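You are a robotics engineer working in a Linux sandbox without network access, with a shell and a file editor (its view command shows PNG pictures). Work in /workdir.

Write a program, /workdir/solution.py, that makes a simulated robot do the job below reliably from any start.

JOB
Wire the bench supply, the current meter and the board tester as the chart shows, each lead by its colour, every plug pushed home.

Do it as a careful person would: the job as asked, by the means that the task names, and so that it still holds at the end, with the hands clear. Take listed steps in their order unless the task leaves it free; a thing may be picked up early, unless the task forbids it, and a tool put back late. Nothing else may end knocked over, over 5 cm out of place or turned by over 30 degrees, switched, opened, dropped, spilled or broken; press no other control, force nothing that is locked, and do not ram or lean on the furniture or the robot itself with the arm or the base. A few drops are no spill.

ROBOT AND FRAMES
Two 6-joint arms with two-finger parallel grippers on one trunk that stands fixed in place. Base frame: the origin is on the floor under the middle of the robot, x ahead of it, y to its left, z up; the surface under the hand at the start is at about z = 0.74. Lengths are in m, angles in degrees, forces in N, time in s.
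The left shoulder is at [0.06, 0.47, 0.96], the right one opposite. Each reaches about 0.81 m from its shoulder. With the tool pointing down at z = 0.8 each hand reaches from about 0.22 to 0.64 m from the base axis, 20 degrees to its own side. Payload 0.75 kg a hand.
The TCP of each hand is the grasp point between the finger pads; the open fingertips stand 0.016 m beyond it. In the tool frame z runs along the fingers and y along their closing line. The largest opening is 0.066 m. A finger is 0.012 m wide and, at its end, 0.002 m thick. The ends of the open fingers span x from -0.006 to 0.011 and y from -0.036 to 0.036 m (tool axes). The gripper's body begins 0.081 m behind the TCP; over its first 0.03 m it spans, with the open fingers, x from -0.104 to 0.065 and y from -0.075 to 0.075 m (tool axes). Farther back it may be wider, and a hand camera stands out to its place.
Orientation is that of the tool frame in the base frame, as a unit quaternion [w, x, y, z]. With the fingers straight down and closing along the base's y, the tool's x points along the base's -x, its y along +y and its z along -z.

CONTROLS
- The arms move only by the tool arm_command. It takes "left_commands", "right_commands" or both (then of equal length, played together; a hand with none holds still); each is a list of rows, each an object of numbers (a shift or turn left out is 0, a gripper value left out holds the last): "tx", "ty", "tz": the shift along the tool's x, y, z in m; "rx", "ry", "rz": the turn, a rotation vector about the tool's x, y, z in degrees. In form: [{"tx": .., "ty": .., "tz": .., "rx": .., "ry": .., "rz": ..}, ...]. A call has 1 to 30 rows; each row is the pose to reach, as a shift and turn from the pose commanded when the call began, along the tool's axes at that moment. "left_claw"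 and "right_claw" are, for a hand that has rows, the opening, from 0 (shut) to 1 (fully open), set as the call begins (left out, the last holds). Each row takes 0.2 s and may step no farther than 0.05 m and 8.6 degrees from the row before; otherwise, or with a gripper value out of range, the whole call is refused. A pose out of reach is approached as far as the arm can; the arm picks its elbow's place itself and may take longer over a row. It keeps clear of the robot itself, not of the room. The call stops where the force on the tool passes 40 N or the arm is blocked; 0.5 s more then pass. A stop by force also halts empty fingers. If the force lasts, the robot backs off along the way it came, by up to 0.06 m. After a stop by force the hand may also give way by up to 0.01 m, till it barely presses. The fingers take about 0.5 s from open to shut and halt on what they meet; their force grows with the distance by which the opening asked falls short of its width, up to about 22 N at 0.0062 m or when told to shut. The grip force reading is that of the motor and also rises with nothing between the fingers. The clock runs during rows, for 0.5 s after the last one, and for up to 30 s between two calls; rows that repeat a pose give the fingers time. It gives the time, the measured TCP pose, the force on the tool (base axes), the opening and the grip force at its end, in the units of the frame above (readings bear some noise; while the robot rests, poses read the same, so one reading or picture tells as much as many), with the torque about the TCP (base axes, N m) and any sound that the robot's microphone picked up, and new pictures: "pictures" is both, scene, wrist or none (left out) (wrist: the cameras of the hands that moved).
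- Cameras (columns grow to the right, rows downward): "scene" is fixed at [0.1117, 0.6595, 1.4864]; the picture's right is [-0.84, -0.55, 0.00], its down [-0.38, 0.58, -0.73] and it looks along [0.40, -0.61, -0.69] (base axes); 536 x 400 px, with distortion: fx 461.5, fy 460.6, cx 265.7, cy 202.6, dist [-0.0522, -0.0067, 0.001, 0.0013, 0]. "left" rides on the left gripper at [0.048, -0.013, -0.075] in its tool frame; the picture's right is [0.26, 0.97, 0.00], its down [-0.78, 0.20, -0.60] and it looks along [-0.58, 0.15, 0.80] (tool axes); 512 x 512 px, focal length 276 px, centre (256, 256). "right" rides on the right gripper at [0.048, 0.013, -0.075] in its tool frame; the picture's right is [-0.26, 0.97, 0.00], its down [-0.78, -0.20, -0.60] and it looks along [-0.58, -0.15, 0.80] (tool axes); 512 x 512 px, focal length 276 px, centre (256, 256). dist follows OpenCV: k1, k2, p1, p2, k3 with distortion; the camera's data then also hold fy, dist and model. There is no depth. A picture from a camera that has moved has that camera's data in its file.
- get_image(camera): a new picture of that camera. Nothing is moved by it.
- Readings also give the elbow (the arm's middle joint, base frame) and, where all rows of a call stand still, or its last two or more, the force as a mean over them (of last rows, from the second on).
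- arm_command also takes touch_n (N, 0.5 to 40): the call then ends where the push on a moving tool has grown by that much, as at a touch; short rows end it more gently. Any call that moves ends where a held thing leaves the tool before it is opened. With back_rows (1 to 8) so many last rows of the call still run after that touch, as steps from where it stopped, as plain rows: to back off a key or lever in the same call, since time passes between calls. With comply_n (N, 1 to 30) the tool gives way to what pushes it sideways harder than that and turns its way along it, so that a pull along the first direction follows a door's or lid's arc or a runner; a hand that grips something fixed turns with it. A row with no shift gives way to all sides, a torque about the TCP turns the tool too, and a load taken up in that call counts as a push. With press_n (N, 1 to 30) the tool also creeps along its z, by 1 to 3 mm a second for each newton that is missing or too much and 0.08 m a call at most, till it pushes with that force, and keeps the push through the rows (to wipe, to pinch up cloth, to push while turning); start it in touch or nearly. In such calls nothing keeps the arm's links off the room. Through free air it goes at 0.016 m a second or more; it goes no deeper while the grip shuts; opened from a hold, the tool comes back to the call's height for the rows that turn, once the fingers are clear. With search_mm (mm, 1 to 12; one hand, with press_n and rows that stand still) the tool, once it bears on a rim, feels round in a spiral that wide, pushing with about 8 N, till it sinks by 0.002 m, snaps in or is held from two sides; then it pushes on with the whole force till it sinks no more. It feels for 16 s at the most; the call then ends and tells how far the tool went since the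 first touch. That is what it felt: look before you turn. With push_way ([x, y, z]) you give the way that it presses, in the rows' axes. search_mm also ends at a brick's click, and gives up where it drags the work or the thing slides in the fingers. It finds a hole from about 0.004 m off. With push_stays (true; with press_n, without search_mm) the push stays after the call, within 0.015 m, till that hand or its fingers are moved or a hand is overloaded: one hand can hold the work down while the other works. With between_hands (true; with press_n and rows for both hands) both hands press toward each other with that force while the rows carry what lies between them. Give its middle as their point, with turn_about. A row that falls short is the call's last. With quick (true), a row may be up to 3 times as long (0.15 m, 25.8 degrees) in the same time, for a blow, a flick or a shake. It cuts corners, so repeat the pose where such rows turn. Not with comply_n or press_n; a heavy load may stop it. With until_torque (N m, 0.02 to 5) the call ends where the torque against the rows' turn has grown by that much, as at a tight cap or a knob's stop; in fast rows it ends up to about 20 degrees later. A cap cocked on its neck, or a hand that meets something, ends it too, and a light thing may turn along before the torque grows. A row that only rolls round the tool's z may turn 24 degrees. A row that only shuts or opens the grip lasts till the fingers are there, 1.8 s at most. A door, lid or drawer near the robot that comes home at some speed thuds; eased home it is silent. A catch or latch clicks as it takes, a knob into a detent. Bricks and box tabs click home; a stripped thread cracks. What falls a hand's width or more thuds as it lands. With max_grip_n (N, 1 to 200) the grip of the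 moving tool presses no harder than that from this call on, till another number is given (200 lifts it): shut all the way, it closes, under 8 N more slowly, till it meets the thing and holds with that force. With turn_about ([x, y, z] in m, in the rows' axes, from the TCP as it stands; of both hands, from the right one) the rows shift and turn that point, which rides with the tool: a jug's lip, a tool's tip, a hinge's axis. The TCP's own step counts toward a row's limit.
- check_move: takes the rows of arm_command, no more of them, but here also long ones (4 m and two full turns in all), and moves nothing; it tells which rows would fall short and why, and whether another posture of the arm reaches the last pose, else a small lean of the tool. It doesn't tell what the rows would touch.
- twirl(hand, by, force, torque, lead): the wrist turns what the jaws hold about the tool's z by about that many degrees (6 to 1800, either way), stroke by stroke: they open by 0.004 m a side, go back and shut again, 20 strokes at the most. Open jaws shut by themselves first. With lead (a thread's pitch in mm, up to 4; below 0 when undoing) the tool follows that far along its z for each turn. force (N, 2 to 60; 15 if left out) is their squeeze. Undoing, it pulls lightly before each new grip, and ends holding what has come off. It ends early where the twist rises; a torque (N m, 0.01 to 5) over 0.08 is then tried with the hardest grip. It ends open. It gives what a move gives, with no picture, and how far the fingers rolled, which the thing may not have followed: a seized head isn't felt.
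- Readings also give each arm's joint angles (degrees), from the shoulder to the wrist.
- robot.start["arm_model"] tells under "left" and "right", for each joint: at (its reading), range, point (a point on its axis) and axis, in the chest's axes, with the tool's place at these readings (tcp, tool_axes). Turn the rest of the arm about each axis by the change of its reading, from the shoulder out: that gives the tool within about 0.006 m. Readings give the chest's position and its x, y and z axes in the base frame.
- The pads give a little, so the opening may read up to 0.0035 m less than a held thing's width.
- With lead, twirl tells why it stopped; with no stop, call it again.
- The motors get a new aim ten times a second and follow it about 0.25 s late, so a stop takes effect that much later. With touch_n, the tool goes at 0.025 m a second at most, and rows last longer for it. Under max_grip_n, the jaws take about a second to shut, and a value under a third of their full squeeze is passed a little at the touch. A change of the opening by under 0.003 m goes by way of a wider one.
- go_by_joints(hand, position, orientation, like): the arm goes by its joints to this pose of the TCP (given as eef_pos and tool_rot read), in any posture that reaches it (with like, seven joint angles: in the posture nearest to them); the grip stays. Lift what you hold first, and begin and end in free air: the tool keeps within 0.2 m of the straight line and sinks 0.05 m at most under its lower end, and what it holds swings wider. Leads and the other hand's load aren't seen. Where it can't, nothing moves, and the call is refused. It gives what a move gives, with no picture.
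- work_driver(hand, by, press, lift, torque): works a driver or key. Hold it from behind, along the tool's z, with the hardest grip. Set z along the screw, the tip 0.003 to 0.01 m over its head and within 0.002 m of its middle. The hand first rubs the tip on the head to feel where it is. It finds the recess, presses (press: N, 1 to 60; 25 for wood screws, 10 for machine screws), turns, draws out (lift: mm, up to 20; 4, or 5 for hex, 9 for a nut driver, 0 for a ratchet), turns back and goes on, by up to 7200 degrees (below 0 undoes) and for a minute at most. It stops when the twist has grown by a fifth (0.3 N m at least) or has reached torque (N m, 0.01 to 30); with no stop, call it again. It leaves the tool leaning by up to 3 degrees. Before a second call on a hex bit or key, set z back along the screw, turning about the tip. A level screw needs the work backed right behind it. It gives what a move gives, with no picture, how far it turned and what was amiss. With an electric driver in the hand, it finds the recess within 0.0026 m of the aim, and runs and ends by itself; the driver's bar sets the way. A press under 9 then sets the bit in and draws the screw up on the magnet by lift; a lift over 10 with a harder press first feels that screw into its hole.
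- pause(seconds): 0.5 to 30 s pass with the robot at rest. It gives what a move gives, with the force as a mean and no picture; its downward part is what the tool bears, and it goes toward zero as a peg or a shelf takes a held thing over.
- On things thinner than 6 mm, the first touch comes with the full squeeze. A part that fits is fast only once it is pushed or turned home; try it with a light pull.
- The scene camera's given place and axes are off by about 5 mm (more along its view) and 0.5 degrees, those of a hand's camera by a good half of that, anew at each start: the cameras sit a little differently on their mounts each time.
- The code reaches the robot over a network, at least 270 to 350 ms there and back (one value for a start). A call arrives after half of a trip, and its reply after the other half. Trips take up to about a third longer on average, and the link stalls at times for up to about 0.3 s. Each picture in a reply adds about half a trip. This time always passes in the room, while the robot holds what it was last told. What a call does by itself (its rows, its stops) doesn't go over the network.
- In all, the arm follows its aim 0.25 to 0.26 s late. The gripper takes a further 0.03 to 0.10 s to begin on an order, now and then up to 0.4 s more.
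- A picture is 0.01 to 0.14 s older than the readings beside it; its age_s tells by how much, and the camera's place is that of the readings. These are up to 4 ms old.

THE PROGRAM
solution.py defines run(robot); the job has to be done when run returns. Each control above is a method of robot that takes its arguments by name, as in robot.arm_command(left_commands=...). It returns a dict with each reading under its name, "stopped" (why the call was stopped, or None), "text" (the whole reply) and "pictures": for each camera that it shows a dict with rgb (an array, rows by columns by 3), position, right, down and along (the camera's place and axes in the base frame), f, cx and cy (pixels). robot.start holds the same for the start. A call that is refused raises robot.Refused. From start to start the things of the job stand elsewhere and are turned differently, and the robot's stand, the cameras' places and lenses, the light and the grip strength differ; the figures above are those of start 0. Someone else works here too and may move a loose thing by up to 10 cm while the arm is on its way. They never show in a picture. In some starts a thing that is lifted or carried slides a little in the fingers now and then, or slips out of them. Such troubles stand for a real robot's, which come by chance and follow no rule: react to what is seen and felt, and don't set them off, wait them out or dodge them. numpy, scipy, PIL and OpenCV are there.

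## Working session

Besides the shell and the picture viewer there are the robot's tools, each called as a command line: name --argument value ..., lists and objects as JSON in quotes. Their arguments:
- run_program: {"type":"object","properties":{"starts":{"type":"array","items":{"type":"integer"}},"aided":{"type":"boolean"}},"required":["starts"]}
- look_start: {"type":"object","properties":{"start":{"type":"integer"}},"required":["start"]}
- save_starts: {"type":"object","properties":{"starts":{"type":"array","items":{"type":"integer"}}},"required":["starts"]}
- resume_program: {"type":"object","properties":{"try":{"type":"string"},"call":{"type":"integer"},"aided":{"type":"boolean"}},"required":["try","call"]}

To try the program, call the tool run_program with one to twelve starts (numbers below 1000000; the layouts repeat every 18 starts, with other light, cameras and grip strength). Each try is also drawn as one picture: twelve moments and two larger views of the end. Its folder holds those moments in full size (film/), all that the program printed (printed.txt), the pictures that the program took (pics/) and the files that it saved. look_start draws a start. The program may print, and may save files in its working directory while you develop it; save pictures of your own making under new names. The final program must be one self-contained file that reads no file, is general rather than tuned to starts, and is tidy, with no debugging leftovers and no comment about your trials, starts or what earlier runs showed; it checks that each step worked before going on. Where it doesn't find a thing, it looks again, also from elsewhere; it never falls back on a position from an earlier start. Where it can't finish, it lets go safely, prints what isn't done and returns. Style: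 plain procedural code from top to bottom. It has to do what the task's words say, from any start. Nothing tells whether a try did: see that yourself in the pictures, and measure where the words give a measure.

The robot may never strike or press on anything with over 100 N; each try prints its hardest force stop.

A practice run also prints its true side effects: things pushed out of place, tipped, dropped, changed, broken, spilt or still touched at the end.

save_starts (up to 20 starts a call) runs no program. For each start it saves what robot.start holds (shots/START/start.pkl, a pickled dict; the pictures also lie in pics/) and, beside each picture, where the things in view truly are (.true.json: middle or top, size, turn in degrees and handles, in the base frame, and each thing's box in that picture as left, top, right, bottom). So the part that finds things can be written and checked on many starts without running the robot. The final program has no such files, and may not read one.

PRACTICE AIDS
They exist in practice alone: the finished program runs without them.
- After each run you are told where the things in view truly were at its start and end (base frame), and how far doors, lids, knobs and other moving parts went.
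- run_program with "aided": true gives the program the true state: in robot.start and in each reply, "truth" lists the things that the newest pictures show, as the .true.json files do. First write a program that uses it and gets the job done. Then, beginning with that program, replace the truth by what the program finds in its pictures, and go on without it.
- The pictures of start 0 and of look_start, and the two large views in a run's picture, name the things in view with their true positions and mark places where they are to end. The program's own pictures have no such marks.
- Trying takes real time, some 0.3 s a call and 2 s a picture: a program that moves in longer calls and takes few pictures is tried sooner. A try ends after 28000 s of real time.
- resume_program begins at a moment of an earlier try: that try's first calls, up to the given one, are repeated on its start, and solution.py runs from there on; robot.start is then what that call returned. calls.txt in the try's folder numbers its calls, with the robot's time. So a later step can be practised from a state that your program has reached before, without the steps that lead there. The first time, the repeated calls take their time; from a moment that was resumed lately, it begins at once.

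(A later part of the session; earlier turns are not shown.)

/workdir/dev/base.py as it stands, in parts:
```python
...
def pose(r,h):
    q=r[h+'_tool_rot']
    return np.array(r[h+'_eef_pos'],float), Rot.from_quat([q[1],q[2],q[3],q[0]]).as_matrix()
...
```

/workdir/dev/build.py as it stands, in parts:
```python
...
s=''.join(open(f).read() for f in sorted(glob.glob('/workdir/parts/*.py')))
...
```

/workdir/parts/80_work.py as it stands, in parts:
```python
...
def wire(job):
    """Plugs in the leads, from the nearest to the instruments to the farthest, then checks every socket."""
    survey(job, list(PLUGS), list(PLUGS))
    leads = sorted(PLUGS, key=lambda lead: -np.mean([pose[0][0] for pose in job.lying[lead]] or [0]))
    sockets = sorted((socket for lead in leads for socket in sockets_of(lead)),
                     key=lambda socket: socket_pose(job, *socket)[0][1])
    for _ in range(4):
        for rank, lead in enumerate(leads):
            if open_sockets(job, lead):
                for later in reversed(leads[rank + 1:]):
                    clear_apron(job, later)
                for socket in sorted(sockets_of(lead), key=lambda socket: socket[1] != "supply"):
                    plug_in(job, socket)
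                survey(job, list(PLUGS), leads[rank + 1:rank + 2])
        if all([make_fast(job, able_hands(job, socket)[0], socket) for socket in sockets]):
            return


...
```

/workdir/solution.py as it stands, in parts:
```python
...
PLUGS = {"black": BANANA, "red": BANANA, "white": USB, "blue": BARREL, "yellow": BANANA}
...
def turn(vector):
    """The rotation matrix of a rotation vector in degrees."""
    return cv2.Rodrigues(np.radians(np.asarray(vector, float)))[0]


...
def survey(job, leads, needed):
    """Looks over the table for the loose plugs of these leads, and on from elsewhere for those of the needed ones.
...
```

View /workdir/v/a.png

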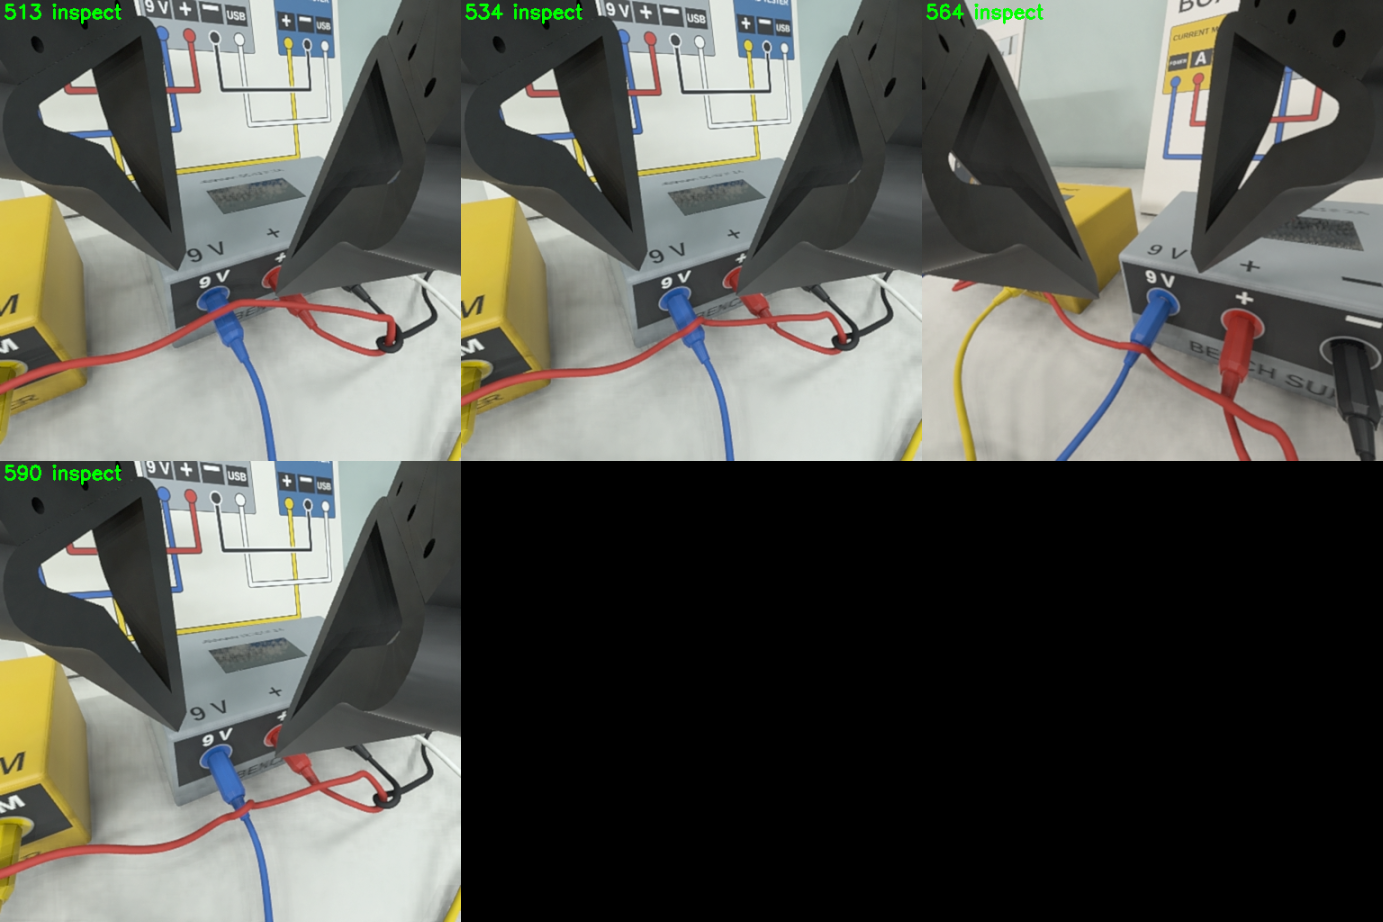

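```bash
cd /workdir && cat > dev/t78.py <<'E'
import glob,re,numpy as np
rows={}
for f in sorted(glob.glob('/workdir/runs/02[0-9]_start*/events.txt')):
    st=int(f.split('start')[1].split('/')[0])
    l=next((l for l in open(f) if re.match(r'\d+ survey',l)),None)
    if not l: continue
    groups=re.findall(r'\[((?:\([^)]*\) ?)*)\]',l.split('->')[1])
    xs=[np.mean([float(m) for m in re.findall(r'\((-?[\d.]+),',g)] or [0]) for g in groups]
    names=['black','red','white','blue','yellow']
    order=np.argsort(-np.array(xs))
    rows.setdefault(st%18,[]).append((st,' '.join('%s%d'%(names[i][:3],xs[i]) for i in order)))
for k in sorted(rows):
    print(k, ' | '.join('%d: %s'%r for r in rows[k][-(1 if k!=17 else 9):]))
E
python3 dev/t78.py
```

```text
0 108: bla440 red403 whi346 yel316 blu273
1 55: bla425 red372 whi372 blu302 yel271
2 110: bla496 red405 whi385 blu322 yel285
3 57: bla479 red441 whi374 blu369 yel357
4 112: red466 bla457 whi388 blu336 yel312
5 59: bla418 red395 whi352 blu305 yel250
6 78: red498 bla418 blu358 whi313 yel259
7 61: bla429 red396 whi366 blu293 yel271
8 80: bla445 red367 whi345 yel281 blu266
9 81: red383 bla374 whi313 yel273 blu256
10 118: red417 bla402 blu302 whi286 yel207
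11 83: bla434 whi398 red397 blu282 yel229
12 120: bla451 whi433 red370 blu350 yel282
13 85: bla419 red397 whi340 blu325 yel235
14 68: red418 bla391 whi346 blu270 yel268
15 87: bla418 red415 whi346 yel289 blu261
16 70: bla463 red411 whi361 blu328 yel309
17 35: bla412 whi403 red368 yel315 blu295 | 71: bla411 whi402 red369 yel315 blu294 | 89: bla411 whi402 red368 yel314 blu294 | 107: whi467 bla412 red368 yel316 blu295 | 125: bla410 whi402 red368 yel314 blu293 | 143: bla411 whi401 red368 yel314 blu294 | 161: bla412 whi402 red368 yel315 blu293 | 89: bla412 whi403 red369 yel315 blu295
```

```bash
cd /workdir && python3 - <<'E'
p='parts/80_work.py';s=open(p).read()
old='''    """Plugs in the leads, from the nearest to the instruments to the farthest, then checks every socket."""
    survey(job, list(PLUGS), list(PLUGS))
    leads = sorted(PLUGS, key=lambda lead: -np.mean([pose[0][0] for pose in job.lying[lead]] or [0]))
'''
new='''    """Plugs in the leads, from the nearest to the instruments to the farthest, then checks every socket.

    Of two that lie side by side the white one goes first: its flat plug is the hardest to free and to turn.
    """
    survey(job, list(PLUGS), list(PLUGS))
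    leads = sorted(PLUGS, key=lambda lead: -np.mean([pose[0][0] for pose in job.lying[lead]] or [0])
                   - 0.013 * (lead == "white"))
'''
assert old in s
open(p,'w').write(s.replace(old,new))
E
python3 dev/build.py && cp -r parts /tmp/parts_024 && python3 -m pyflakes solution.py 2>&1 | head
```

```text
python3.13: No module named pyflakes
```

run_program --starts '[179,197,215,233,251,171,189,163,173,174,172,168]'

```text
start 179: the program ran to its end; ended at 3444 s after 1058 calls; force stops 2, the hardest at 40 N; side effects: none; picture: runs/024_start179/film.png
truly, at the start (base frame, m): yellow patch lead middle [0.308, 0.147, 0.742]; yellow patch plug middle [0.249, 0.373, 0.746], turned 15.0 degrees; yellow patch plug middle [0.372, -0.078, 0.746], turned 15.0 degrees; blue patch lead middle [0.324, 0.214, 0.744]; blue patch plug middle [0.308, 0.378, 0.746], turned 17.0 degrees; blue patch plug middle [0.281, 0.055, 0.746], turned -25.0 degrees; white patch lead middle [0.397, -0.058, 0.742]; white patch plug middle [0.362, 0.107, 0.744], turned 12.0 degrees; white patch plug middle [0.436, -0.222, 0.744], turned 15.0 degrees; red patch lead middle [0.364, 0.205, 0.743]; red patch plug middle [0.34, 0.376, 0.746], turned 8.0 degrees; red patch plug middle [0.387, 0.035, 0.746], turned 8.0 degrees; black patch lead middle [0.423, 0.017, 0.744]; black patch plug middle [0.441, 0.187, 0.746], turned -5.0 degrees; black patch plug middle [0.377, -0.147, 0.746], turned -25.0 degrees; black spacer middle [0.299, -0.303, 0.757], turned -90.0 degrees
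truly, at the end (base frame, m): yellow patch lead middle [0.398, 0.086, 0.759]; yellow patch plug middle [0.479, 0.26, 0.784], turned -90.0 degrees; yellow patch plug middle [0.479, -0.08, 0.784], turned 89.0 degrees; blue patch lead middle [0.413, 0.25, 0.76]; blue patch plug middle [0.476, 0.35, 0.784], turned -90.0 degrees; blue patch plug middle [0.476, 0.158, 0.784], turned 90.0 degrees; white patch lead middle [0.352, -0.011, 0.755]; white patch plug middle [0.315, 0.064, 0.75], turned -122.0 degrees; white patch plug middle [0.475, 0.023, 0.784], turned 91.0 degrees; red patch lead middle [0.406, 0.208, 0.766]; red patch plug middle [0.479, 0.305, 0.784], turned -90.0 degrees; red patch plug middle [0.479, 0.114, 0.784], turned 90.0 degrees; black patch lead middle [0.402, -0.024, 0.768]; black patch plug middle [0.479, 0.07, 0.784], turned -90.0 degrees; black patch plug middle [0.479, -0.125, 0.784], turned 90.0 degrees; reel spindle middle [0.275, -0.345, 0.776], turned -90.0 degrees
Not plugged home: white at the tester
snapped 9 calls 1059 cpu 330

start 197: the program ran to its end; ended at 1276 s after 525 calls; force stops 0; side effects: none; picture: runs/024_start197/film.png
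truly, at the start (base frame, m): yellow patch lead middle [0.308, 0.147, 0.742]; yellow patch plug middle [0.249, 0.373, 0.746], turned 15.0 degrees; yellow patch plug middle [0.372, -0.078, 0.746], turned 15.0 degrees; blue patch lead middle [0.324, 0.214, 0.744]; blue patch plug middle [0.308, 0.378, 0.746], turned 17.0 degrees; blue patch plug middle [0.281, 0.055, 0.746], turned -25.0 degrees; white patch lead middle [0.397, -0.058, 0.742]; white patch plug middle [0.362, 0.107, 0.744], turned 12.0 degrees; white patch plug middle [0.436, -0.222, 0.744], turned 15.0 degrees; red patch lead middle [0.364, 0.205, 0.743]; red patch plug middle [0.34, 0.376, 0.746], turned 8.0 degrees; red patch plug middle [0.387, 0.035, 0.746], turned 8.0 degrees; black patch lead middle [0.423, 0.017, 0.744]; black patch plug middle [0.442, 0.187, 0.746], turned -5.0 degrees; black patch plug middle [0.377, -0.147, 0.746], turned -25.0 degrees; black spacer middle [0.299, -0.303, 0.757], turned -90.0 degrees
truly, at the end (base frame, m): yellow patch lead middle [0.394, 0.092, 0.766]; yellow patch plug middle [0.479, 0.26, 0.784], turned -90.0 degrees; yellow patch plug middle [0.479, -0.08, 0.784], turned 90.0 degrees; blue patch lead middle [0.408, 0.25, 0.762]; blue patch plug middle [0.476, 0.35, 0.785], turned -90.0 degrees; blue patch plug middle [0.476, 0.158, 0.784], turned 91.0 degrees; white patch lead middle [0.4, -0.072, 0.767]; white patch plug middle [0.476, 0.024, 0.784], turned -90.0 degrees; white patch plug middle [0.475, -0.17, 0.784], turned 90.0 degrees; red patch lead middle [0.404, 0.207, 0.768]; red patch plug middle [0.479, 0.305, 0.784], turned -90.0 degrees; red patch plug middle [0.479, 0.114, 0.784], turned 90.0 degrees; black patch lead middle [0.399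, -0.026, 0.768]; black patch plug middle [0.479, 0.07, 0.784], turned -90.0 degrees; black patch plug middle [0.479, -0.125, 0.784], turned 90.0 degrees; reel spindle middle [0.275, -0.345, 0.776], turned -90.0 degrees
All five leads are plugged home.
snapped 10 calls 526 cpu 105

start 215: the program ran to its end; ended at 1236 s after 493 calls; force stops 0; side effects: none; picture: runs/024_start215/film.png
truly, at the start (base frame, m): yellow patch lead middle [0.308, 0.147, 0.742]; yellow patch plug middle [0.249, 0.373, 0.746], turned 15.0 degrees; yellow patch plug middle [0.372, -0.078, 0.746], turned 15.0 degrees; blue patch lead middle [0.324, 0.214, 0.744]; blue patch plug middle [0.308, 0.378, 0.746], turned 17.0 degrees; blue patch plug middle [0.281, 0.055, 0.746], turned -25.0 degrees; white patch lead middle [0.397, -0.058, 0.742]; white patch plug middle [0.362, 0.107, 0.744], turned 12.0 degrees; white patch plug middle [0.436, -0.222, 0.744], turned 15.0 degrees; red patch lead middle [0.364, 0.205, 0.743]; red patch plug middle [0.34, 0.376, 0.746], turned 8.0 degrees; red patch plug middle [0.387, 0.035, 0.746], turned 8.0 degrees; black patch lead middle [0.423, 0.017, 0.744]; black patch plug middle [0.442, 0.187, 0.746], turned -5.0 degrees; black patch plug middle [0.377, -0.147, 0.746], turned -25.0 degrees; scrap tray middle [0.385, 0.5, 0.749], turned -90.0 degrees
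truly, at the end (base frame, m): yellow patch lead middle [0.393, 0.091, 0.767]; yellow patch plug middle [0.479, 0.26, 0.784], turned -90.0 degrees; yellow patch plug middle [0.479, -0.08, 0.784], turned 90.0 degrees; blue patch lead middle [0.409, 0.25, 0.763]; blue patch plug middle [0.476, 0.35, 0.785], turned -90.0 degrees; blue patch plug middle [0.476, 0.158, 0.784], turned 90.0 degrees; white patch lead middle [0.4, -0.072, 0.767]; white patch plug middle [0.475, 0.024, 0.784], turned -90.0 degrees; white patch plug middle [0.475, -0.17, 0.784], turned 90.0 degrees; red patch lead middle [0.404, 0.208, 0.768]; red patch plug middle [0.479, 0.305, 0.784], turned -90.0 degrees; black patch lead middle [0.399, -0.027, 0.768]; black patch plug middle [0.479, -0.125, 0.784], turned 90.0 degrees; reel spindle middle [0.275, -0.345, 0.776], turned -90.0 degrees; brass thumb nut middle [0.253, -0.389, 0.754], turned -90.0 degrees; brass thumb nut middle [0.303, -0.389, 0.754], turned -90.0 degrees
All five leads are plugged home.
snapped 10 calls 494 cpu 104

start 233: the program ran to its end; ended at 1330 s after 534 calls; force stops 1, the hardest at 40 N; side effects: none; picture: runs/024_start233/film.png
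truly, at the start (base frame, m): yellow patch lead middle [0.308, 0.147, 0.742]; yellow patch plug middle [0.249, 0.373, 0.746], turned 15.0 degrees; yellow patch plug middle [0.372, -0.078, 0.746], turned 15.0 degrees; blue patch lead middle [0.324, 0.214, 0.744]; blue patch plug middle [0.308, 0.378, 0.746], turned 17.0 degrees; blue patch plug middle [0.281, 0.055, 0.746], turned -25.0 degrees; white patch lead middle [0.397, -0.058, 0.742]; white patch plug middle [0.362, 0.107, 0.744], turned 12.0 degrees; white patch plug middle [0.436, -0.222, 0.744], turned 15.0 degrees; red patch lead middle [0.364, 0.205, 0.743]; red patch plug middle [0.34, 0.376, 0.746], turned 8.0 degrees; red patch plug middle [0.387, 0.035, 0.746], turned 8.0 degrees; black patch lead middle [0.423, 0.017, 0.744]; black patch plug middle [0.441, 0.187, 0.746], turned -5.0 degrees; black patch plug middle [0.377, -0.147, 0.746], turned -25.0 degrees; scrap tray middle [0.385, 0.5, 0.749], turned -90.0 degrees
truly, at the end (base frame, m): yellow patch lead middle [0.394, 0.092, 0.766]; yellow patch plug middle [0.479, 0.26, 0.784], turned -90.0 degrees; blue patch lead middle [0.407, 0.25, 0.762]; blue patch plug middle [0.476, 0.35, 0.784], turned -90.0 degrees; white patch lead middle [0.4, -0.072, 0.767]; white patch plug middle [0.475, -0.17, 0.784], turned 90.0 degrees; red patch lead middle [0.404, 0.207, 0.767]; red patch plug middle [0.479, 0.305, 0.784], turned -90.0 degrees; black patch lead middle [0.399, -0.026, 0.768]; black patch plug middle [0.479, -0.125, 0.784], turned 90.0 degrees; reel spindle middle [0.275, -0.345, 0.776], turned -90.0 degrees; brass thumb nut middle [0.253, -0.389, 0.754], turned -90.0 degrees; brass thumb nut middle [0.303, -0.389, 0.754], turned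 -90.0 degrees; red toe clamp middle [0.345, -0.378, 0.757], turned -90.0 degrees; black spacer middle [0.253, -0.303, 0.757], turned -90.0 degrees; black spacer middle [0.299, -0.303, 0.757], turned -90.0 degrees
All five leads are plugged home.
snapped 10 calls 535 cpu 110

start 251: the program ran to its end; ended at 1625 s after 593 calls; force stops 0; side effects: none; picture: runs/024_start251/film.png
truly, at the start (base frame, m): yellow patch lead middle [0.308, 0.147, 0.742]; yellow patch plug middle [0.249, 0.373, 0.746], turned 15.0 degrees; yellow patch plug middle [0.372, -0.078, 0.746], turned 15.0 degrees; blue patch lead middle [0.324, 0.214, 0.744]; blue patch plug middle [0.308, 0.378, 0.746], turned 17.0 degrees; blue patch plug middle [0.281, 0.055, 0.746], turned -25.0 degrees; white patch lead middle [0.397, -0.058, 0.742]; white patch plug middle [0.362, 0.107, 0.744], turned 12.0 degrees; white patch plug middle [0.436, -0.222, 0.744], turned 15.0 degrees; red patch lead middle [0.364, 0.205, 0.743]; red patch plug middle [0.34, 0.376, 0.746], turned 8.0 degrees; red patch plug middle [0.387, 0.035, 0.746], turned 8.0 degrees; black patch lead middle [0.423, 0.017, 0.744]; black patch plug middle [0.442, 0.187, 0.746], turned -5.0 degrees; black patch plug middle [0.377, -0.147, 0.746], turned -25.0 degrees; red toe clamp middle [0.345, -0.306, 0.757], turned -90.0 degrees
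truly, at the end (base frame, m): yellow patch lead middle [0.394, 0.091, 0.766]; yellow patch plug middle [0.479, 0.26, 0.784], turned -90.0 degrees; yellow patch plug middle [0.479, -0.08, 0.784], turned 90.0 degrees; blue patch lead middle [0.408, 0.25, 0.762]; blue patch plug middle [0.476, 0.35, 0.785], turned -90.0 degrees; white patch lead middle [0.4, -0.072, 0.767]; white patch plug middle [0.475, -0.17, 0.784], turned 90.0 degrees; red patch lead middle [0.405, 0.206, 0.767]; red patch plug middle [0.479, 0.305, 0.784], turned -90.0 degrees; black patch lead middle [0.399, -0.027, 0.768]; black patch plug middle [0.479, -0.125, 0.784], turned 90.0 degrees; reel spindle middle [0.275, -0.345, 0.776], turned -90.0 degrees; brass thumb nut middle [0.253, -0.389, 0.754], turned -90.0 degrees; brass thumb nut middle [0.303, -0.389, 0.754], turned -90.0 degrees; red toe clamp middle [0.345, -0.378, 0.757], turned -90.0 degrees; black spacer middle [0.253, -0.303, 0.757], turned -90.0 degrees
All five leads are plugged home.
snapped 10 calls 594 cpu 140

start 171: the program ran to its end; ended at 1165 s after 476 calls; force stops 1, the hardest at 40 N; side effects: none; picture: runs/024_start171/film.png
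truly, at the start (base frame, m): yellow patch lead middle [0.271, 0.049, 0.742]; yellow patch plug middle [0.257, 0.281, 0.746], turned 4.0 degrees; yellow patch plug middle [0.285, -0.184, 0.746], turned 3.0 degrees; blue patch lead middle [0.257, 0.011, 0.744]; blue patch plug middle [0.259, 0.181, 0.746], turned 0.0 degrees; blue patch plug middle [0.252, -0.159, 0.746], turned -3.0 degrees; white patch lead middle [0.312, -0.16, 0.742]; white patch plug middle [0.349, 0.004, 0.744], turned -13.0 degrees; white patch plug middle [0.275, -0.325, 0.744], turned -13.0 degrees; red patch lead middle [0.38, 0.073, 0.744]; red patch plug middle [0.392, 0.245, 0.746], turned -3.0 degrees; red patch plug middle [0.372, -0.099, 0.746], turned -1.0 degrees; black patch lead middle [0.373, 0.011, 0.743]; black patch plug middle [0.329, 0.178, 0.746], turned 15.0 degrees; black patch plug middle [0.416, -0.156, 0.746], turned 15.0 degrees; black spacer middle [0.299, -0.403, 0.757], turned -90.0 degrees
truly, at the end (base frame, m): yellow patch lead middle [0.395, -0.009, 0.766]; yellow patch plug middle [0.479, 0.16, 0.784], turned -90.0 degrees; yellow patch plug middle [0.479, -0.18, 0.784], turned 89.0 degrees; blue patch lead middle [0.397, 0.153, 0.773]; blue patch plug middle [0.475, 0.25, 0.785], turned -90.0 degrees; blue patch plug middle [0.476, 0.058, 0.785], turned 90.0 degrees; white patch lead middle [0.399, -0.172, 0.767]; white patch plug middle [0.475, -0.076, 0.784], turned -90.0 degrees; white patch plug middle [0.475, -0.27, 0.784], turned 90.0 degrees; red patch lead middle [0.411, 0.09, 0.772]; red patch plug middle [0.479, 0.205, 0.784], turned -90.0 degrees; red patch plug middle [0.479, 0.013, 0.784], turned 91.0 degrees; black patch lead middle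 [0.434, -0.095, 0.777]; black patch plug middle [0.479, -0.03, 0.784], turned 91.0 degrees; black patch plug middle [0.479, -0.225, 0.784], turned 84.0 degrees; reel spindle middle [0.275, -0.445, 0.776], turned -90.0 degrees
All five leads are plugged home.
snapped 10 calls 477 cpu 92

start 189: the program ran to its end; ended at 4876 s after 2166 calls; force stops 1, the hardest at 64 N; side effects: none; picture: runs/024_start189/film.png
truly, at the start (base frame, m): yellow patch lead middle [0.271, 0.049, 0.742]; yellow patch plug middle [0.257, 0.281, 0.746], turned 4.0 degrees; yellow patch plug middle [0.286, -0.184, 0.746], turned 3.0 degrees; blue patch lead middle [0.257, 0.011, 0.744]; blue patch plug middle [0.258, 0.181, 0.746], turned 0.0 degrees; blue patch plug middle [0.252, -0.159, 0.746], turned -3.0 degrees; white patch lead middle [0.312, -0.16, 0.742]; white patch plug middle [0.349, 0.004, 0.744], turned -13.0 degrees; white patch plug middle [0.275, -0.325, 0.744], turned -13.0 degrees; red patch lead middle [0.38, 0.073, 0.744]; red patch plug middle [0.392, 0.245, 0.746], turned -3.0 degrees; red patch plug middle [0.372, -0.099, 0.746], turned -1.0 degrees; black patch lead middle [0.373, 0.011, 0.743]; black patch plug middle [0.329, 0.178, 0.746], turned 15.0 degrees; black patch plug middle [0.416, -0.156, 0.746], turned 15.0 degrees; scrap tray middle [0.385, 0.4, 0.749], turned -90.0 degrees
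truly, at the end (base frame, m): yellow patch lead middle [0.41, -0.03, 0.776]; yellow patch plug middle [0.476, 0.16, 0.784], turned -90.0 degrees; blue patch lead middle [0.396, 0.154, 0.773]; blue patch plug middle [0.476, 0.25, 0.784], turned -90.0 degrees; white patch lead middle [0.362, -0.155, 0.756]; white patch plug middle [0.379, -0.284, 0.744], turned 43.0 degrees; red patch lead middle [0.471, 0.078, 0.783]; red patch plug middle [0.479, 0.204, 0.784], turned -87.0 degrees; black patch lead middle [0.405, -0.126, 0.757]; black patch plug middle [0.381, -0.19, 0.746], turned -45.0 degrees; reel spindle middle [0.275, -0.445, 0.776], turned -90.0 degrees; black spacer middle [0.299, -0.403, 0.757], turned -90.0 degrees; black spacer middle [0.253, -0.403, 0.757], turned -90.0 degrees; red toe clamp middle [0.345, -0.406, 0.757], turned -90.0 degrees; brass thumb nut middle [0.253, -0.489, 0.754], turned -90.0 degrees; brass thumb nut middle [0.303, -0.489, 0.754], turned -90.0 degrees
Not plugged home: black at the tester, white at the tester, blue at the supply, yellow at the meter
snapped 7 calls 2167 cpu 230

start 163: the program ran to its end; ended at 1808 s after 641 calls; force stops 0; side effects: none; picture: runs/024_start163/film.png
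truly, at the start (base frame, m): yellow patch lead middle [0.274, -0.129, 0.743]; yellow patch plug middle [0.286, 0.102, 0.747], turned 0.0 degrees; yellow patch plug middle [0.243, -0.359, 0.746], turned -7.0 degrees; blue patch lead middle [0.297, 0.079, 0.743]; blue patch plug middle [0.302, 0.247, 0.746], turned -1.0 degrees; blue patch plug middle [0.288, -0.089, 0.747], turned 2.0 degrees; white patch lead middle [0.339, -0.162, 0.743]; white patch plug middle [0.388, -0.004, 0.745], turned -30.0 degrees; white patch plug middle [0.336, -0.329, 0.744], turned 5.0 degrees; red patch lead middle [0.368, -0.081, 0.743]; red patch plug middle [0.36, 0.091, 0.746], turned 4.0 degrees; red patch plug middle [0.373, -0.253, 0.746], turned 2.0 degrees; black patch lead middle [0.419, -0.195, 0.743]; black patch plug middle [0.433, -0.024, 0.746], turned -5.0 degrees; black patch plug middle [0.405, -0.367, 0.746], turned -5.0 degrees; scrap tray middle [0.385, 0.35, 0.749], turned -90.0 degrees
truly, at the end (base frame, m): yellow patch lead middle [0.399, -0.069, 0.759]; yellow patch plug middle [0.479, 0.11, 0.784], turned -90.0 degrees; blue patch lead middle [0.402, 0.092, 0.766]; blue patch plug middle [0.476, 0.199, 0.784], turned -88.0 degrees; blue patch plug middle [0.475, 0.009, 0.784], turned 88.0 degrees; white patch lead middle [0.405, -0.227, 0.765]; white patch plug middle [0.475, -0.32, 0.784], turned -90.0 degrees; red patch lead middle [0.447, 0.084, 0.775]; red patch plug middle [0.479, -0.036, 0.784], turned -90.0 degrees; red patch plug middle [0.479, 0.155, 0.784], turned 90.0 degrees; black patch lead middle [0.402, -0.177, 0.761]; black patch plug middle [0.479, -0.08, 0.784], turned -90.0 degrees; black spacer middle [0.253, -0.453, 0.757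], turned -90.0 degrees; black spacer middle [0.299, -0.453, 0.757], turned -90.0 degrees; reel spindle middle [0.275, -0.495, 0.776], turned -90.0 degrees; red toe clamp middle [0.345, -0.456, 0.757], turned -90.0 degrees
All five leads are plugged home.
snapped 10 calls 642 cpu 160

start 173: the program ran to its end; ended at 1223 s after 500 calls; force stops 0; side effects: none; picture: runs/024_start173/film.png
truly, at the start (base frame, m): yellow patch lead middle [0.229, -0.069, 0.742]; yellow patch plug middle [0.242, 0.164, 0.746], turned -3.0 degrees; yellow patch plug middle [0.217, -0.303, 0.746], turned -3.0 degrees; blue patch lead middle [0.282, 0.021, 0.743]; blue patch plug middle [0.303, 0.189, 0.746], turned -7.0 degrees; blue patch plug middle [0.26, -0.146, 0.746], turned -7.0 degrees; white patch lead middle [0.4, -0.063, 0.742]; white patch plug middle [0.408, 0.106, 0.744], turned -3.0 degrees; white patch plug middle [0.391, -0.231, 0.744], turned -3.0 degrees; red patch lead middle [0.392, 0.134, 0.743]; red patch plug middle [0.406, 0.306, 0.746], turned -3.0 degrees; red patch plug middle [0.385, -0.038, 0.746], turned -4.0 degrees; black patch lead middle [0.436, -0.154, 0.743]; black patch plug middle [0.449, 0.018, 0.746], turned -4.0 degrees; black patch plug middle [0.424, -0.326, 0.746], turned -4.0 degrees; red toe clamp middle [0.345, -0.406, 0.757], turned -90.0 degrees
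truly, at the end (base frame, m): yellow patch lead middle [0.394, -0.009, 0.768]; yellow patch plug middle [0.479, 0.16, 0.784], turned -90.0 degrees; yellow patch plug middle [0.479, -0.18, 0.784], turned 90.0 degrees; blue patch lead middle [0.398, 0.153, 0.77]; blue patch plug middle [0.476, 0.25, 0.784], turned -89.0 degrees; blue patch plug middle [0.476, 0.058, 0.784], turned 90.0 degrees; white patch lead middle [0.399, -0.172, 0.768]; white patch plug middle [0.475, -0.076, 0.784], turned -90.0 degrees; white patch plug middle [0.475, -0.27, 0.784], turned 90.0 degrees; red patch lead middle [0.398, 0.107, 0.768]; red patch plug middle [0.479, 0.205, 0.784], turned -90.0 degrees; red patch plug middle [0.479, 0.014, 0.784], turned 90.0 degrees; black patch lead middle [0.4, -0.126, 0.767]; black patch plug middle [0.479, -0.03, 0.784], turned -90.0 degrees; black patch plug middle [0.479, -0.225, 0.784], turned 90.0 degrees; reel spindle middle [0.275, -0.445, 0.776], turned -90.0 degrees
All five leads are plugged home.
snapped 10 calls 501 cpu 95

start 174: the program ran to its end; ended at 1307 s after 520 calls; force stops 0; side effects: none; picture: runs/024_start174/film.png
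truly, at the start (base frame, m): yellow patch lead middle [0.284, 0.012, 0.742]; yellow patch plug middle [0.306, 0.244, 0.746], turned -5.0 degrees; yellow patch plug middle [0.262, -0.221, 0.746], turned -6.0 degrees; blue patch lead middle [0.352, 0.141, 0.743]; blue patch plug middle [0.356, 0.31, 0.746], turned -2.0 degrees; blue patch plug middle [0.347, -0.028, 0.746], turned -2.0 degrees; white patch lead middle [0.436, -0.164, 0.743]; white patch plug middle [0.455, 0.003, 0.746], turned -6.0 degrees; white patch plug middle [0.417, -0.332, 0.744], turned -7.0 degrees; red patch lead middle [0.372, 0.032, 0.743]; red patch plug middle [0.386, 0.204, 0.746], turned -4.0 degrees; red patch plug middle [0.359, -0.139, 0.746], turned -4.0 degrees; black patch lead middle [0.45, -0.012, 0.743]; black patch plug middle [0.437, 0.159, 0.746], turned 0.0 degrees; black patch plug middle [0.471, -0.183, 0.746], turned 7.0 degrees; scrap tray middle [0.385, 0.4, 0.749], turned -90.0 degrees
truly, at the end (base frame, m): yellow patch lead middle [0.393, -0.009, 0.769]; yellow patch plug middle [0.479, 0.16, 0.784], turned -90.0 degrees; yellow patch plug middle [0.479, -0.18, 0.784], turned 90.0 degrees; blue patch lead middle [0.398, 0.153, 0.77]; blue patch plug middle [0.476, 0.25, 0.784], turned -89.0 degrees; white patch lead middle [0.399, -0.171, 0.77]; white patch plug middle [0.475, -0.27, 0.784], turned 90.0 degrees; red patch lead middle [0.398, 0.108, 0.767]; red patch plug middle [0.479, 0.205, 0.784], turned -90.0 degrees; black patch lead middle [0.399, -0.124, 0.768]; black patch plug middle [0.479, -0.225, 0.784], turned 90.0 degrees; reel spindle middle [0.275, -0.445, 0.776], turned -90.0 degrees; black spacer middle [0.299, -0.403, 0.757], turned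 -90.0 degrees; black spacer middle [0.253, -0.403, 0.757], turned -90.0 degrees; red toe clamp middle [0.345, -0.406, 0.757], turned -90.0 degrees; wooden parts board middle [0.335, -0.445, 0.75], turned -90.0 degrees
All five leads are plugged home.
snapped 10 calls 521 cpu 116

start 172: the program ran to its end; ended at 1079 s after 451 calls; force stops 0; side effects: none; picture: runs/024_start172/film.png
truly, at the start (base frame, m): yellow patch lead middle [0.209, 0.108, 0.742]; blue patch lead middle [0.319, 0.114, 0.743]; blue patch plug middle [0.328, 0.284, 0.746], turned -8.0 degrees; blue patch plug middle [0.28, -0.051, 0.746], turned -8.0 degrees; white patch lead middle [0.287, -0.035, 0.742]; white patch plug middle [0.304, 0.133, 0.744], turned -6.0 degrees; white patch plug middle [0.27, -0.203, 0.744], turned -6.0 degrees; red patch lead middle [0.405, 0.063, 0.743]; red patch plug middle [0.399, 0.235, 0.746], turned -1.0 degrees; red patch plug middle [0.435, -0.106, 0.746], turned 15.0 degrees; black patch lead middle [0.406, -0.038, 0.744]; black patch plug middle [0.422, 0.134, 0.746], turned -2.0 degrees; black patch plug middle [0.387, -0.209, 0.746], turned -6.0 degrees; scrap tray middle [0.385, 0.4, 0.749], turned -90.0 degrees; black spacer middle [0.299, -0.403, 0.757], turned -90.0 degrees; red toe clamp middle [0.345, -0.406, 0.757], turned -90.0 degrees
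truly, at the end (base frame, m): yellow patch lead middle [0.393, -0.009, 0.769]; yellow patch plug middle [0.479, 0.16, 0.784], turned -90.0 degrees; yellow patch plug middle [0.479, -0.18, 0.784], turned 89.0 degrees; blue patch lead middle [0.397, 0.151, 0.769]; blue patch plug middle [0.476, 0.25, 0.784], turned -90.0 degrees; blue patch plug middle [0.476, 0.058, 0.784], turned 90.0 degrees; white patch lead middle [0.399, -0.171, 0.769]; white patch plug middle [0.475, -0.076, 0.784], turned -90.0 degrees; white patch plug middle [0.475, -0.27, 0.784], turned 90.0 degrees; red patch lead middle [0.398, 0.108, 0.767]; red patch plug middle [0.479, 0.205, 0.784], turned -89.0 degrees; red patch plug middle [0.479, 0.014, 0.784], turned 90.0 degrees; black patch lead middle [0.399, -0.125, 0.767]; black patch plug middle [0.479, -0.03, 0.784], turned -90.0 degrees; black patch plug middle [0.479, -0.225, 0.784], turned 90.0 degrees; reel spindle middle [0.275, -0.445, 0.776], turned -90.0 degrees
All five leads are plugged home.
snapped 10 calls 452 cpu 93

start 168: the program ran to its end; ended at 1016 s after 422 calls; force stops 0; side effects: none; picture: runs/024_start168/film.png
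truly, at the start (base frame, m): yellow patch lead middle [0.259, 0.045, 0.742]; yellow patch plug middle [0.294, 0.276, 0.746], turned -9.0 degrees; yellow patch plug middle [0.224, -0.187, 0.746], turned -9.0 degrees; blue patch lead middle [0.358, -0.012, 0.743]; blue patch plug middle [0.338, 0.156, 0.746], turned 7.0 degrees; blue patch plug middle [0.378, -0.179, 0.746], turned 7.0 degrees; white patch lead middle [0.314, -0.161, 0.742]; white patch plug middle [0.318, 0.008, 0.744], turned -1.0 degrees; white patch plug middle [0.311, -0.33, 0.744], turned -1.0 degrees; red patch lead middle [0.483, 0.2, 0.743]; red patch plug middle [0.457, 0.027, 0.746], turned -13.0 degrees; black patch lead middle [0.418, -0.013, 0.743]; black patch plug middle [0.421, 0.159, 0.746], turned -1.0 degrees; black patch plug middle [0.415, -0.185, 0.746], turned -1.0 degrees; scrap tray middle [0.385, 0.4, 0.749], turned -90.0 degrees; black spacer middle [0.253, -0.403, 0.757], turned -90.0 degrees
truly, at the end (base frame, m): yellow patch lead middle [0.394, -0.009, 0.767]; yellow patch plug middle [0.479, 0.16, 0.784], turned -90.0 degrees; yellow patch plug middle [0.479, -0.18, 0.784], turned 90.0 degrees; blue patch lead middle [0.398, 0.153, 0.768]; blue patch plug middle [0.476, 0.25, 0.784], turned -89.0 degrees; white patch lead middle [0.399, -0.172, 0.768]; white patch plug middle [0.476, -0.076, 0.784], turned -90.0 degrees; white patch plug middle [0.476, -0.27, 0.784], turned 90.0 degrees; red patch lead middle [0.4, 0.115, 0.764]; red patch plug middle [0.479, 0.205, 0.784], turned -90.0 degrees; black patch lead middle [0.399, -0.124, 0.766]; black patch plug middle [0.479, -0.03, 0.784], turned -90.0 degrees; black patch plug middle [0.479, -0.225, 0.784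], turned 90.0 degrees; reel spindle middle [0.275, -0.445, 0.776], turned -90.0 degrees; black spacer middle [0.299, -0.403, 0.757], turned -90.0 degrees; black spacer middle [0.253, -0.403, 0.757], turned -90.0 degrees
All five leads are plugged home.
snapped 10 calls 423 cpu 78
```

```bash
cd /workdir; for s in 179 197 215 233 251 171 189 163; do echo "== $s"; python3 dev/ev.py 024_start$s | cut -c1-1500; done
```

```text
== 179
56 ~yellow LPDS | 78 ~red LPDL-SLPDS | 115 ~black LPDLLPDS | 148 white-supp LPIp* | 179 white-test L-SFL-SFLPDLNLNLNLNL-SLTL-SL-SL- | 370 black-supp LPIp* | 400 black-test LLPI-DLPIp* | 458 red-supply LPIp* | 492 red-meter L-SLHFLPDLPIp* | 543 yellow-met LPIp* | 575 yellow-tes LHFLP-FLPDLPIp* | 641 blue-suppl LPIp* | 669 blue-meter LLLPI-DLP-c-<stop>LPIp* | 730 ?white-test v- | 743 white-test L-SLNL-SLNL-SLTLT<stop>LTL | 879 ?white-test v- | 893 white-test LNLNLNLNLTLTLT | 955 ?white-test v- | 968 white-test LNLNLNLNLTLTLT | 1024 ?white-test v- | 1037 ?blue-meter vGpv | 
== 197
46 ~yellow LPDS | 64 ~red LHLPDL-SLP-<left>LPDS | 112 ~black LPDLLPDS | 145 white-supp LPIp* | 172 white-test LPIp* | 212 black-supp LHFLPDLPIp* | 256 black-test LLPIp* | 299 red-supply LPIp* | 330 red-meter L-SLHFLPDLPIp* | 384 yellow-met LPIp* | 418 yellow-tes LPIp* | 455 blue-suppl LPIp* | 485 blue-meter LLPIp* | 
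== 215
46 ~yellow LPDS | 68 ~red LPDL-SLPDS | 111 ~black LPDLLPDS | 141 white-supp LPIp* | 168 white-test LPIp* | 201 black-supp LPIp* | 231 black-test LLPIp* | 272 red-supply LPIp* | 304 red-meter L-SLHFLPDLPIp* | 354 yellow-met LPIp* | 386 yellow-tes LPIp* | 422 blue-suppl LPIp* | 451 blue-meter LLPIp* | 
== 233
44 ~yellow LPD<left>S | 65 ~red LP-c-<stop>LPDL-SLPDS | 120 ~black LPDLLPDS | 156 white-supp LPIp* | 182 white-test LP-LPIp* | 230 black-supp LPIp* | 260 black-test LLPIp* | 300 red-supply LPIp* | 335 red-meter L-SLHFLPDLPIp* | 397 yellow-met LPIp* | 427 yellow-tes LPIp* | 462 blue-suppl LPIp* | 492 blue-meter LLPIp* | 
== 251
57 ~yellow LPDS | 79 ~red LPDL-SLPDS | 138 ~black LPDLLPDS | 174 white-supp LPIp* | 202 white-test LPIp* | 239 black-supp LPIp* | 270 black-test LLPIp* | 331 red-supply LPIp* | 365 red-meter L-SLHFLPDLPIp* | 448 yellow-met LPIp* | 482 yellow-tes LPIp* | 522 blue-suppl LPIp* | 550 blue-meter LLPIp* | 
== 171
37 ~white LPDS | 57 ~black LPDS | 72 red-supply LHFLPDLP-c-<stop>LPIp* | 134 red-meter LLPIp* | 175 black-supp LPI-<arr>DLLPIp* | 230 black-test LLPIp* | 269 white-supp LPIp* | 301 white-test LPIp* | 334 yellow-met LPIp* | 366 yellow-tes LLPIp* | 406 blue-suppl LPIp* | 433 blue-meter LLPIp* | 
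== 189
37 ~white LPDS | 57 ~black LPDS | 74 red-supply LPIp* | 105 red-meter LLPIp* | 140 black-supp LPIp* | 173 black-test L-SLHFLFLP-<left>L-SLPI-<arr>D<arr>LLPI-<arr>D<arr>LPI-<arr>D<arr>LPI-<arr>DL-SLPI-pm-ppDLLPI-pppD<arr>LPI-pppD<arr> | 522 white-supp LPIp* | 553 white-test LPIp* | 587 yellow-met LPI-pDLPIpvGpvGpvGpvGp | 730 yellow-tes LLPIp* | 769 blue-suppl LPIp* | 800 blue-meter LLPIp* | 836 ?black-test v- | 844 ?blue-suppl vGpvGpv | 884 ?yellow-met vGpvGpvGpvGp | 956 black-test LPI-D<left>L-S | 994 ?white-test v- | 997 ?black-test v- | 1001 ?white-supp v- | 1005 ?red-supply vGpv | 1025 ?blue-suppl vGpvGpvGpvGp | 1086 ?yellow-met vGpvGpvGpvGp | 1165 black-test SLLHFLPDLLHFLP-c-FLPDLLPI-pppDLPI-pppDLPI-pppDLPI-pppDLPI-pppD | 1505 white-supp FLPDL-<stop>SLPIp* | 1551 white-test LPIp* | 1583 ?black-test v- | 1588 ?black-supp vGpv | 1608 ?blue-suppl vGpvGpv | 1651 ?yellow-met vGpvGpvGpvGp | 1725 black-test LHFLPD<pop>L-SLHFLPD<arr><arr>L-SLPI-DL-SLPI-DLLPI-pppDL-SLPI-pppDLLPI-<arr>D<arr> | 2002 ?white-test v- | 2005 ?black-test v- | 2013 ?blue-suppl vGpvGpvGpvGp | 2085 ?yellow-met vGpvGpvGpvGp | 
== 163
30 ~red LPDL-SLPDS | 71 ~white LPDS | 94 black-supp LPIp* | 128 black-test LLPIp* | 164 white-supp LPI-DL-SL-SL-SL-LPIp* | 272 white-test SLLPIp* | 347 red-supply LHFLPDLPIp* | 398 red-meter L-SFLHFLPDLPIp* | 483 blue-suppl LHFLPDLPIp* | 526 blue-meter LPIp* | 562 yellow-met LPIp* | 594 yellow-tes L-SLPIp* | 
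```

```bash
cd /workdir && python3 dev/ev.py 024_start179 140 370 | cut -c1-130
```

```text
143   survey [black red white blue yellow] -> None  [(274.7,-160.4 h-90) (310.8,202.1 h81)] [(253.1,81.6 h-96) (250.5,443.1 h105)]
148 plug_in white-supply
148   take white-supply -> right p35 r12 direct
148     direct_grip  -> right p35 r12 direct
148     look_again (442.4,-233.9 h-76) -> (442.3,-235.3 h-76) 175/0.55 176/0.52 175/0.67 180/0.56
150     cable_beside  -> False
150     pick_up  -> True 173/0.93
157       close_on  -> True  gap 15.8 off [-1.1  0.6  1. ]
159   insert  -> True
161     measure_held  -> True 106/1.00 [ 0.1 -0.2 -1.5] [-3.6 -0.7  0. ]
162     measure_held  -> True 107/0.99 [-0.  0.  0.] [-0.4  0.1 -0.1]
162     push  -> 10.0
174       ! snap
179 plug_in white-tester
179   take white-tester -> left p15 r0 FETCH
179     direct_grip  -> right p30 r0 direct
179     look_again (489.1,-362.7 h97) -> None 180/0.58 183/0.56 189/0.52 186/0.58
181     survey [white] -> None  [(367.3,188.2 h68)]
199     direct_grip
199     lifting_grip  -> left p15 r0 FETCH
199     look_again (367.3,188.2 h68) -> None 184/0.44 175/0.37 186/0.32 185/0.35
201     survey [white] -> None  [(366.9,188.1 h68)]
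222     direct_grip
222     lifting_grip  -> left p15 r0 FETCH
222     look_again (366.9,188.1 h68) -> (367.5,185.2 h67) 182/0.50 175/0.37 186/0.41 182/0.35
224     cable_beside  -> False
224     pick_up  -> True 190/0.79
231       close_on  -> True  gap 14.9 off [-1.8 -0.7 -0.7]
233   put_down  -> None  [(383.6,-111.1 h0)]
237   take white-tester
237     direct_grip  -> right p30 r0 direct
237     look_again (383.6,-111.1 h0) -> (370.0,-80.9 h45 t-1 r-53) 177/0.28 187/0.37 172/0.29 185/0.26
239     nudge (370.0,-80.9 h45 t-1 r-53) -> (361.5,-72.4 h45)
243     direct_grip  -> right p25 r0 direct
243     look_again (361.5,-72.4 h45) -> (344.3,-63.3 h59 r-55) 193/0.37 188/0.30 173/0.26 185/0.25
244     nudge (344.3,-63.3 h59 r-55) -> (354.6,-69.5 h59)
248     direct_grip  -> right p25 r0 direct
248     look_again (354.6,-69.5 h59) -> (350.6,-68.0 h52 t1 r-54) 176/0.62 183/0.44 172/0.47 183/0.52
249     nudge (350.6,-68.0 h52 t1 r-54) -> (341.1,-60.6 h52)
253     direct_grip  -> right p25 r0 direct
253     look_again (341.1,-60.6 h52) -> (323.6,-55.9 h74 t1 r-56) 187/0.42 193/0.39 177/0.30 185/0.26
254     nudge (323.6,-55.9 h74 t1 r-56) -> (312.1,-52.6 h74)
258     direct_grip  -> right p30 r0 direct
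258     look_again (312.1,-52.6 h74) -> None 195/0.51 182/0.39 182/0.42 184/0.43
260     survey [white] -> None  [(304.3,-52.9 h77)]
287     direct_grip  -> right p30 r0 direct
287     look_again (304.3,-52.9 h77) -> (302.7,-47.8 h78 t-3 r-57) 173/0.57 179/0.55 173/0.72 183/0.59
289     tow (302.7,-47.8 h78 t-3 r-57) -> (330.0,-47.8 h78)
295     direct_grip  -> right p30 r0 direct
295     look_again (330.0,-47.8 h78) -> None 184/0.52 183/0.54 184/0.61 185/0.56
296     survey [white] -> None  [(489.3,-363.1 h98)]
326     direct_grip  -> right p30 r0 direct
326     look_again (489.3,-363.1 h98) -> None 188/0.52 188/0.51 178/0.56 185/0.55
329     survey [white] -> None  [(530.0,-401.1 h6)]
351     direct_grip  -> right p20 r0 direct
351     look_again (530.0,-401.1 h6) -> None 175/0.64 181/0.61 179/0.67 186/0.59
353 survey [black red white blue yellow] -> None  [(274.3,-158.7 h-89) (311.4,207.0 h81)] [(253.8,82.5 h-96) (250.1,442.5 h106)] [
370 clear_apron blue
370 clear_apron yellow
370 clear_apron red
370 plug_in black-supply
370   take black-supply -> left p30 r0 direct
370     direct_grip  -> left p30 r0 direct
370     look_again (311.4,207.0 h81) -> (311.4,203.8 h81) 113/0.34 111/0.33 108/0.29 123/0.98
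```

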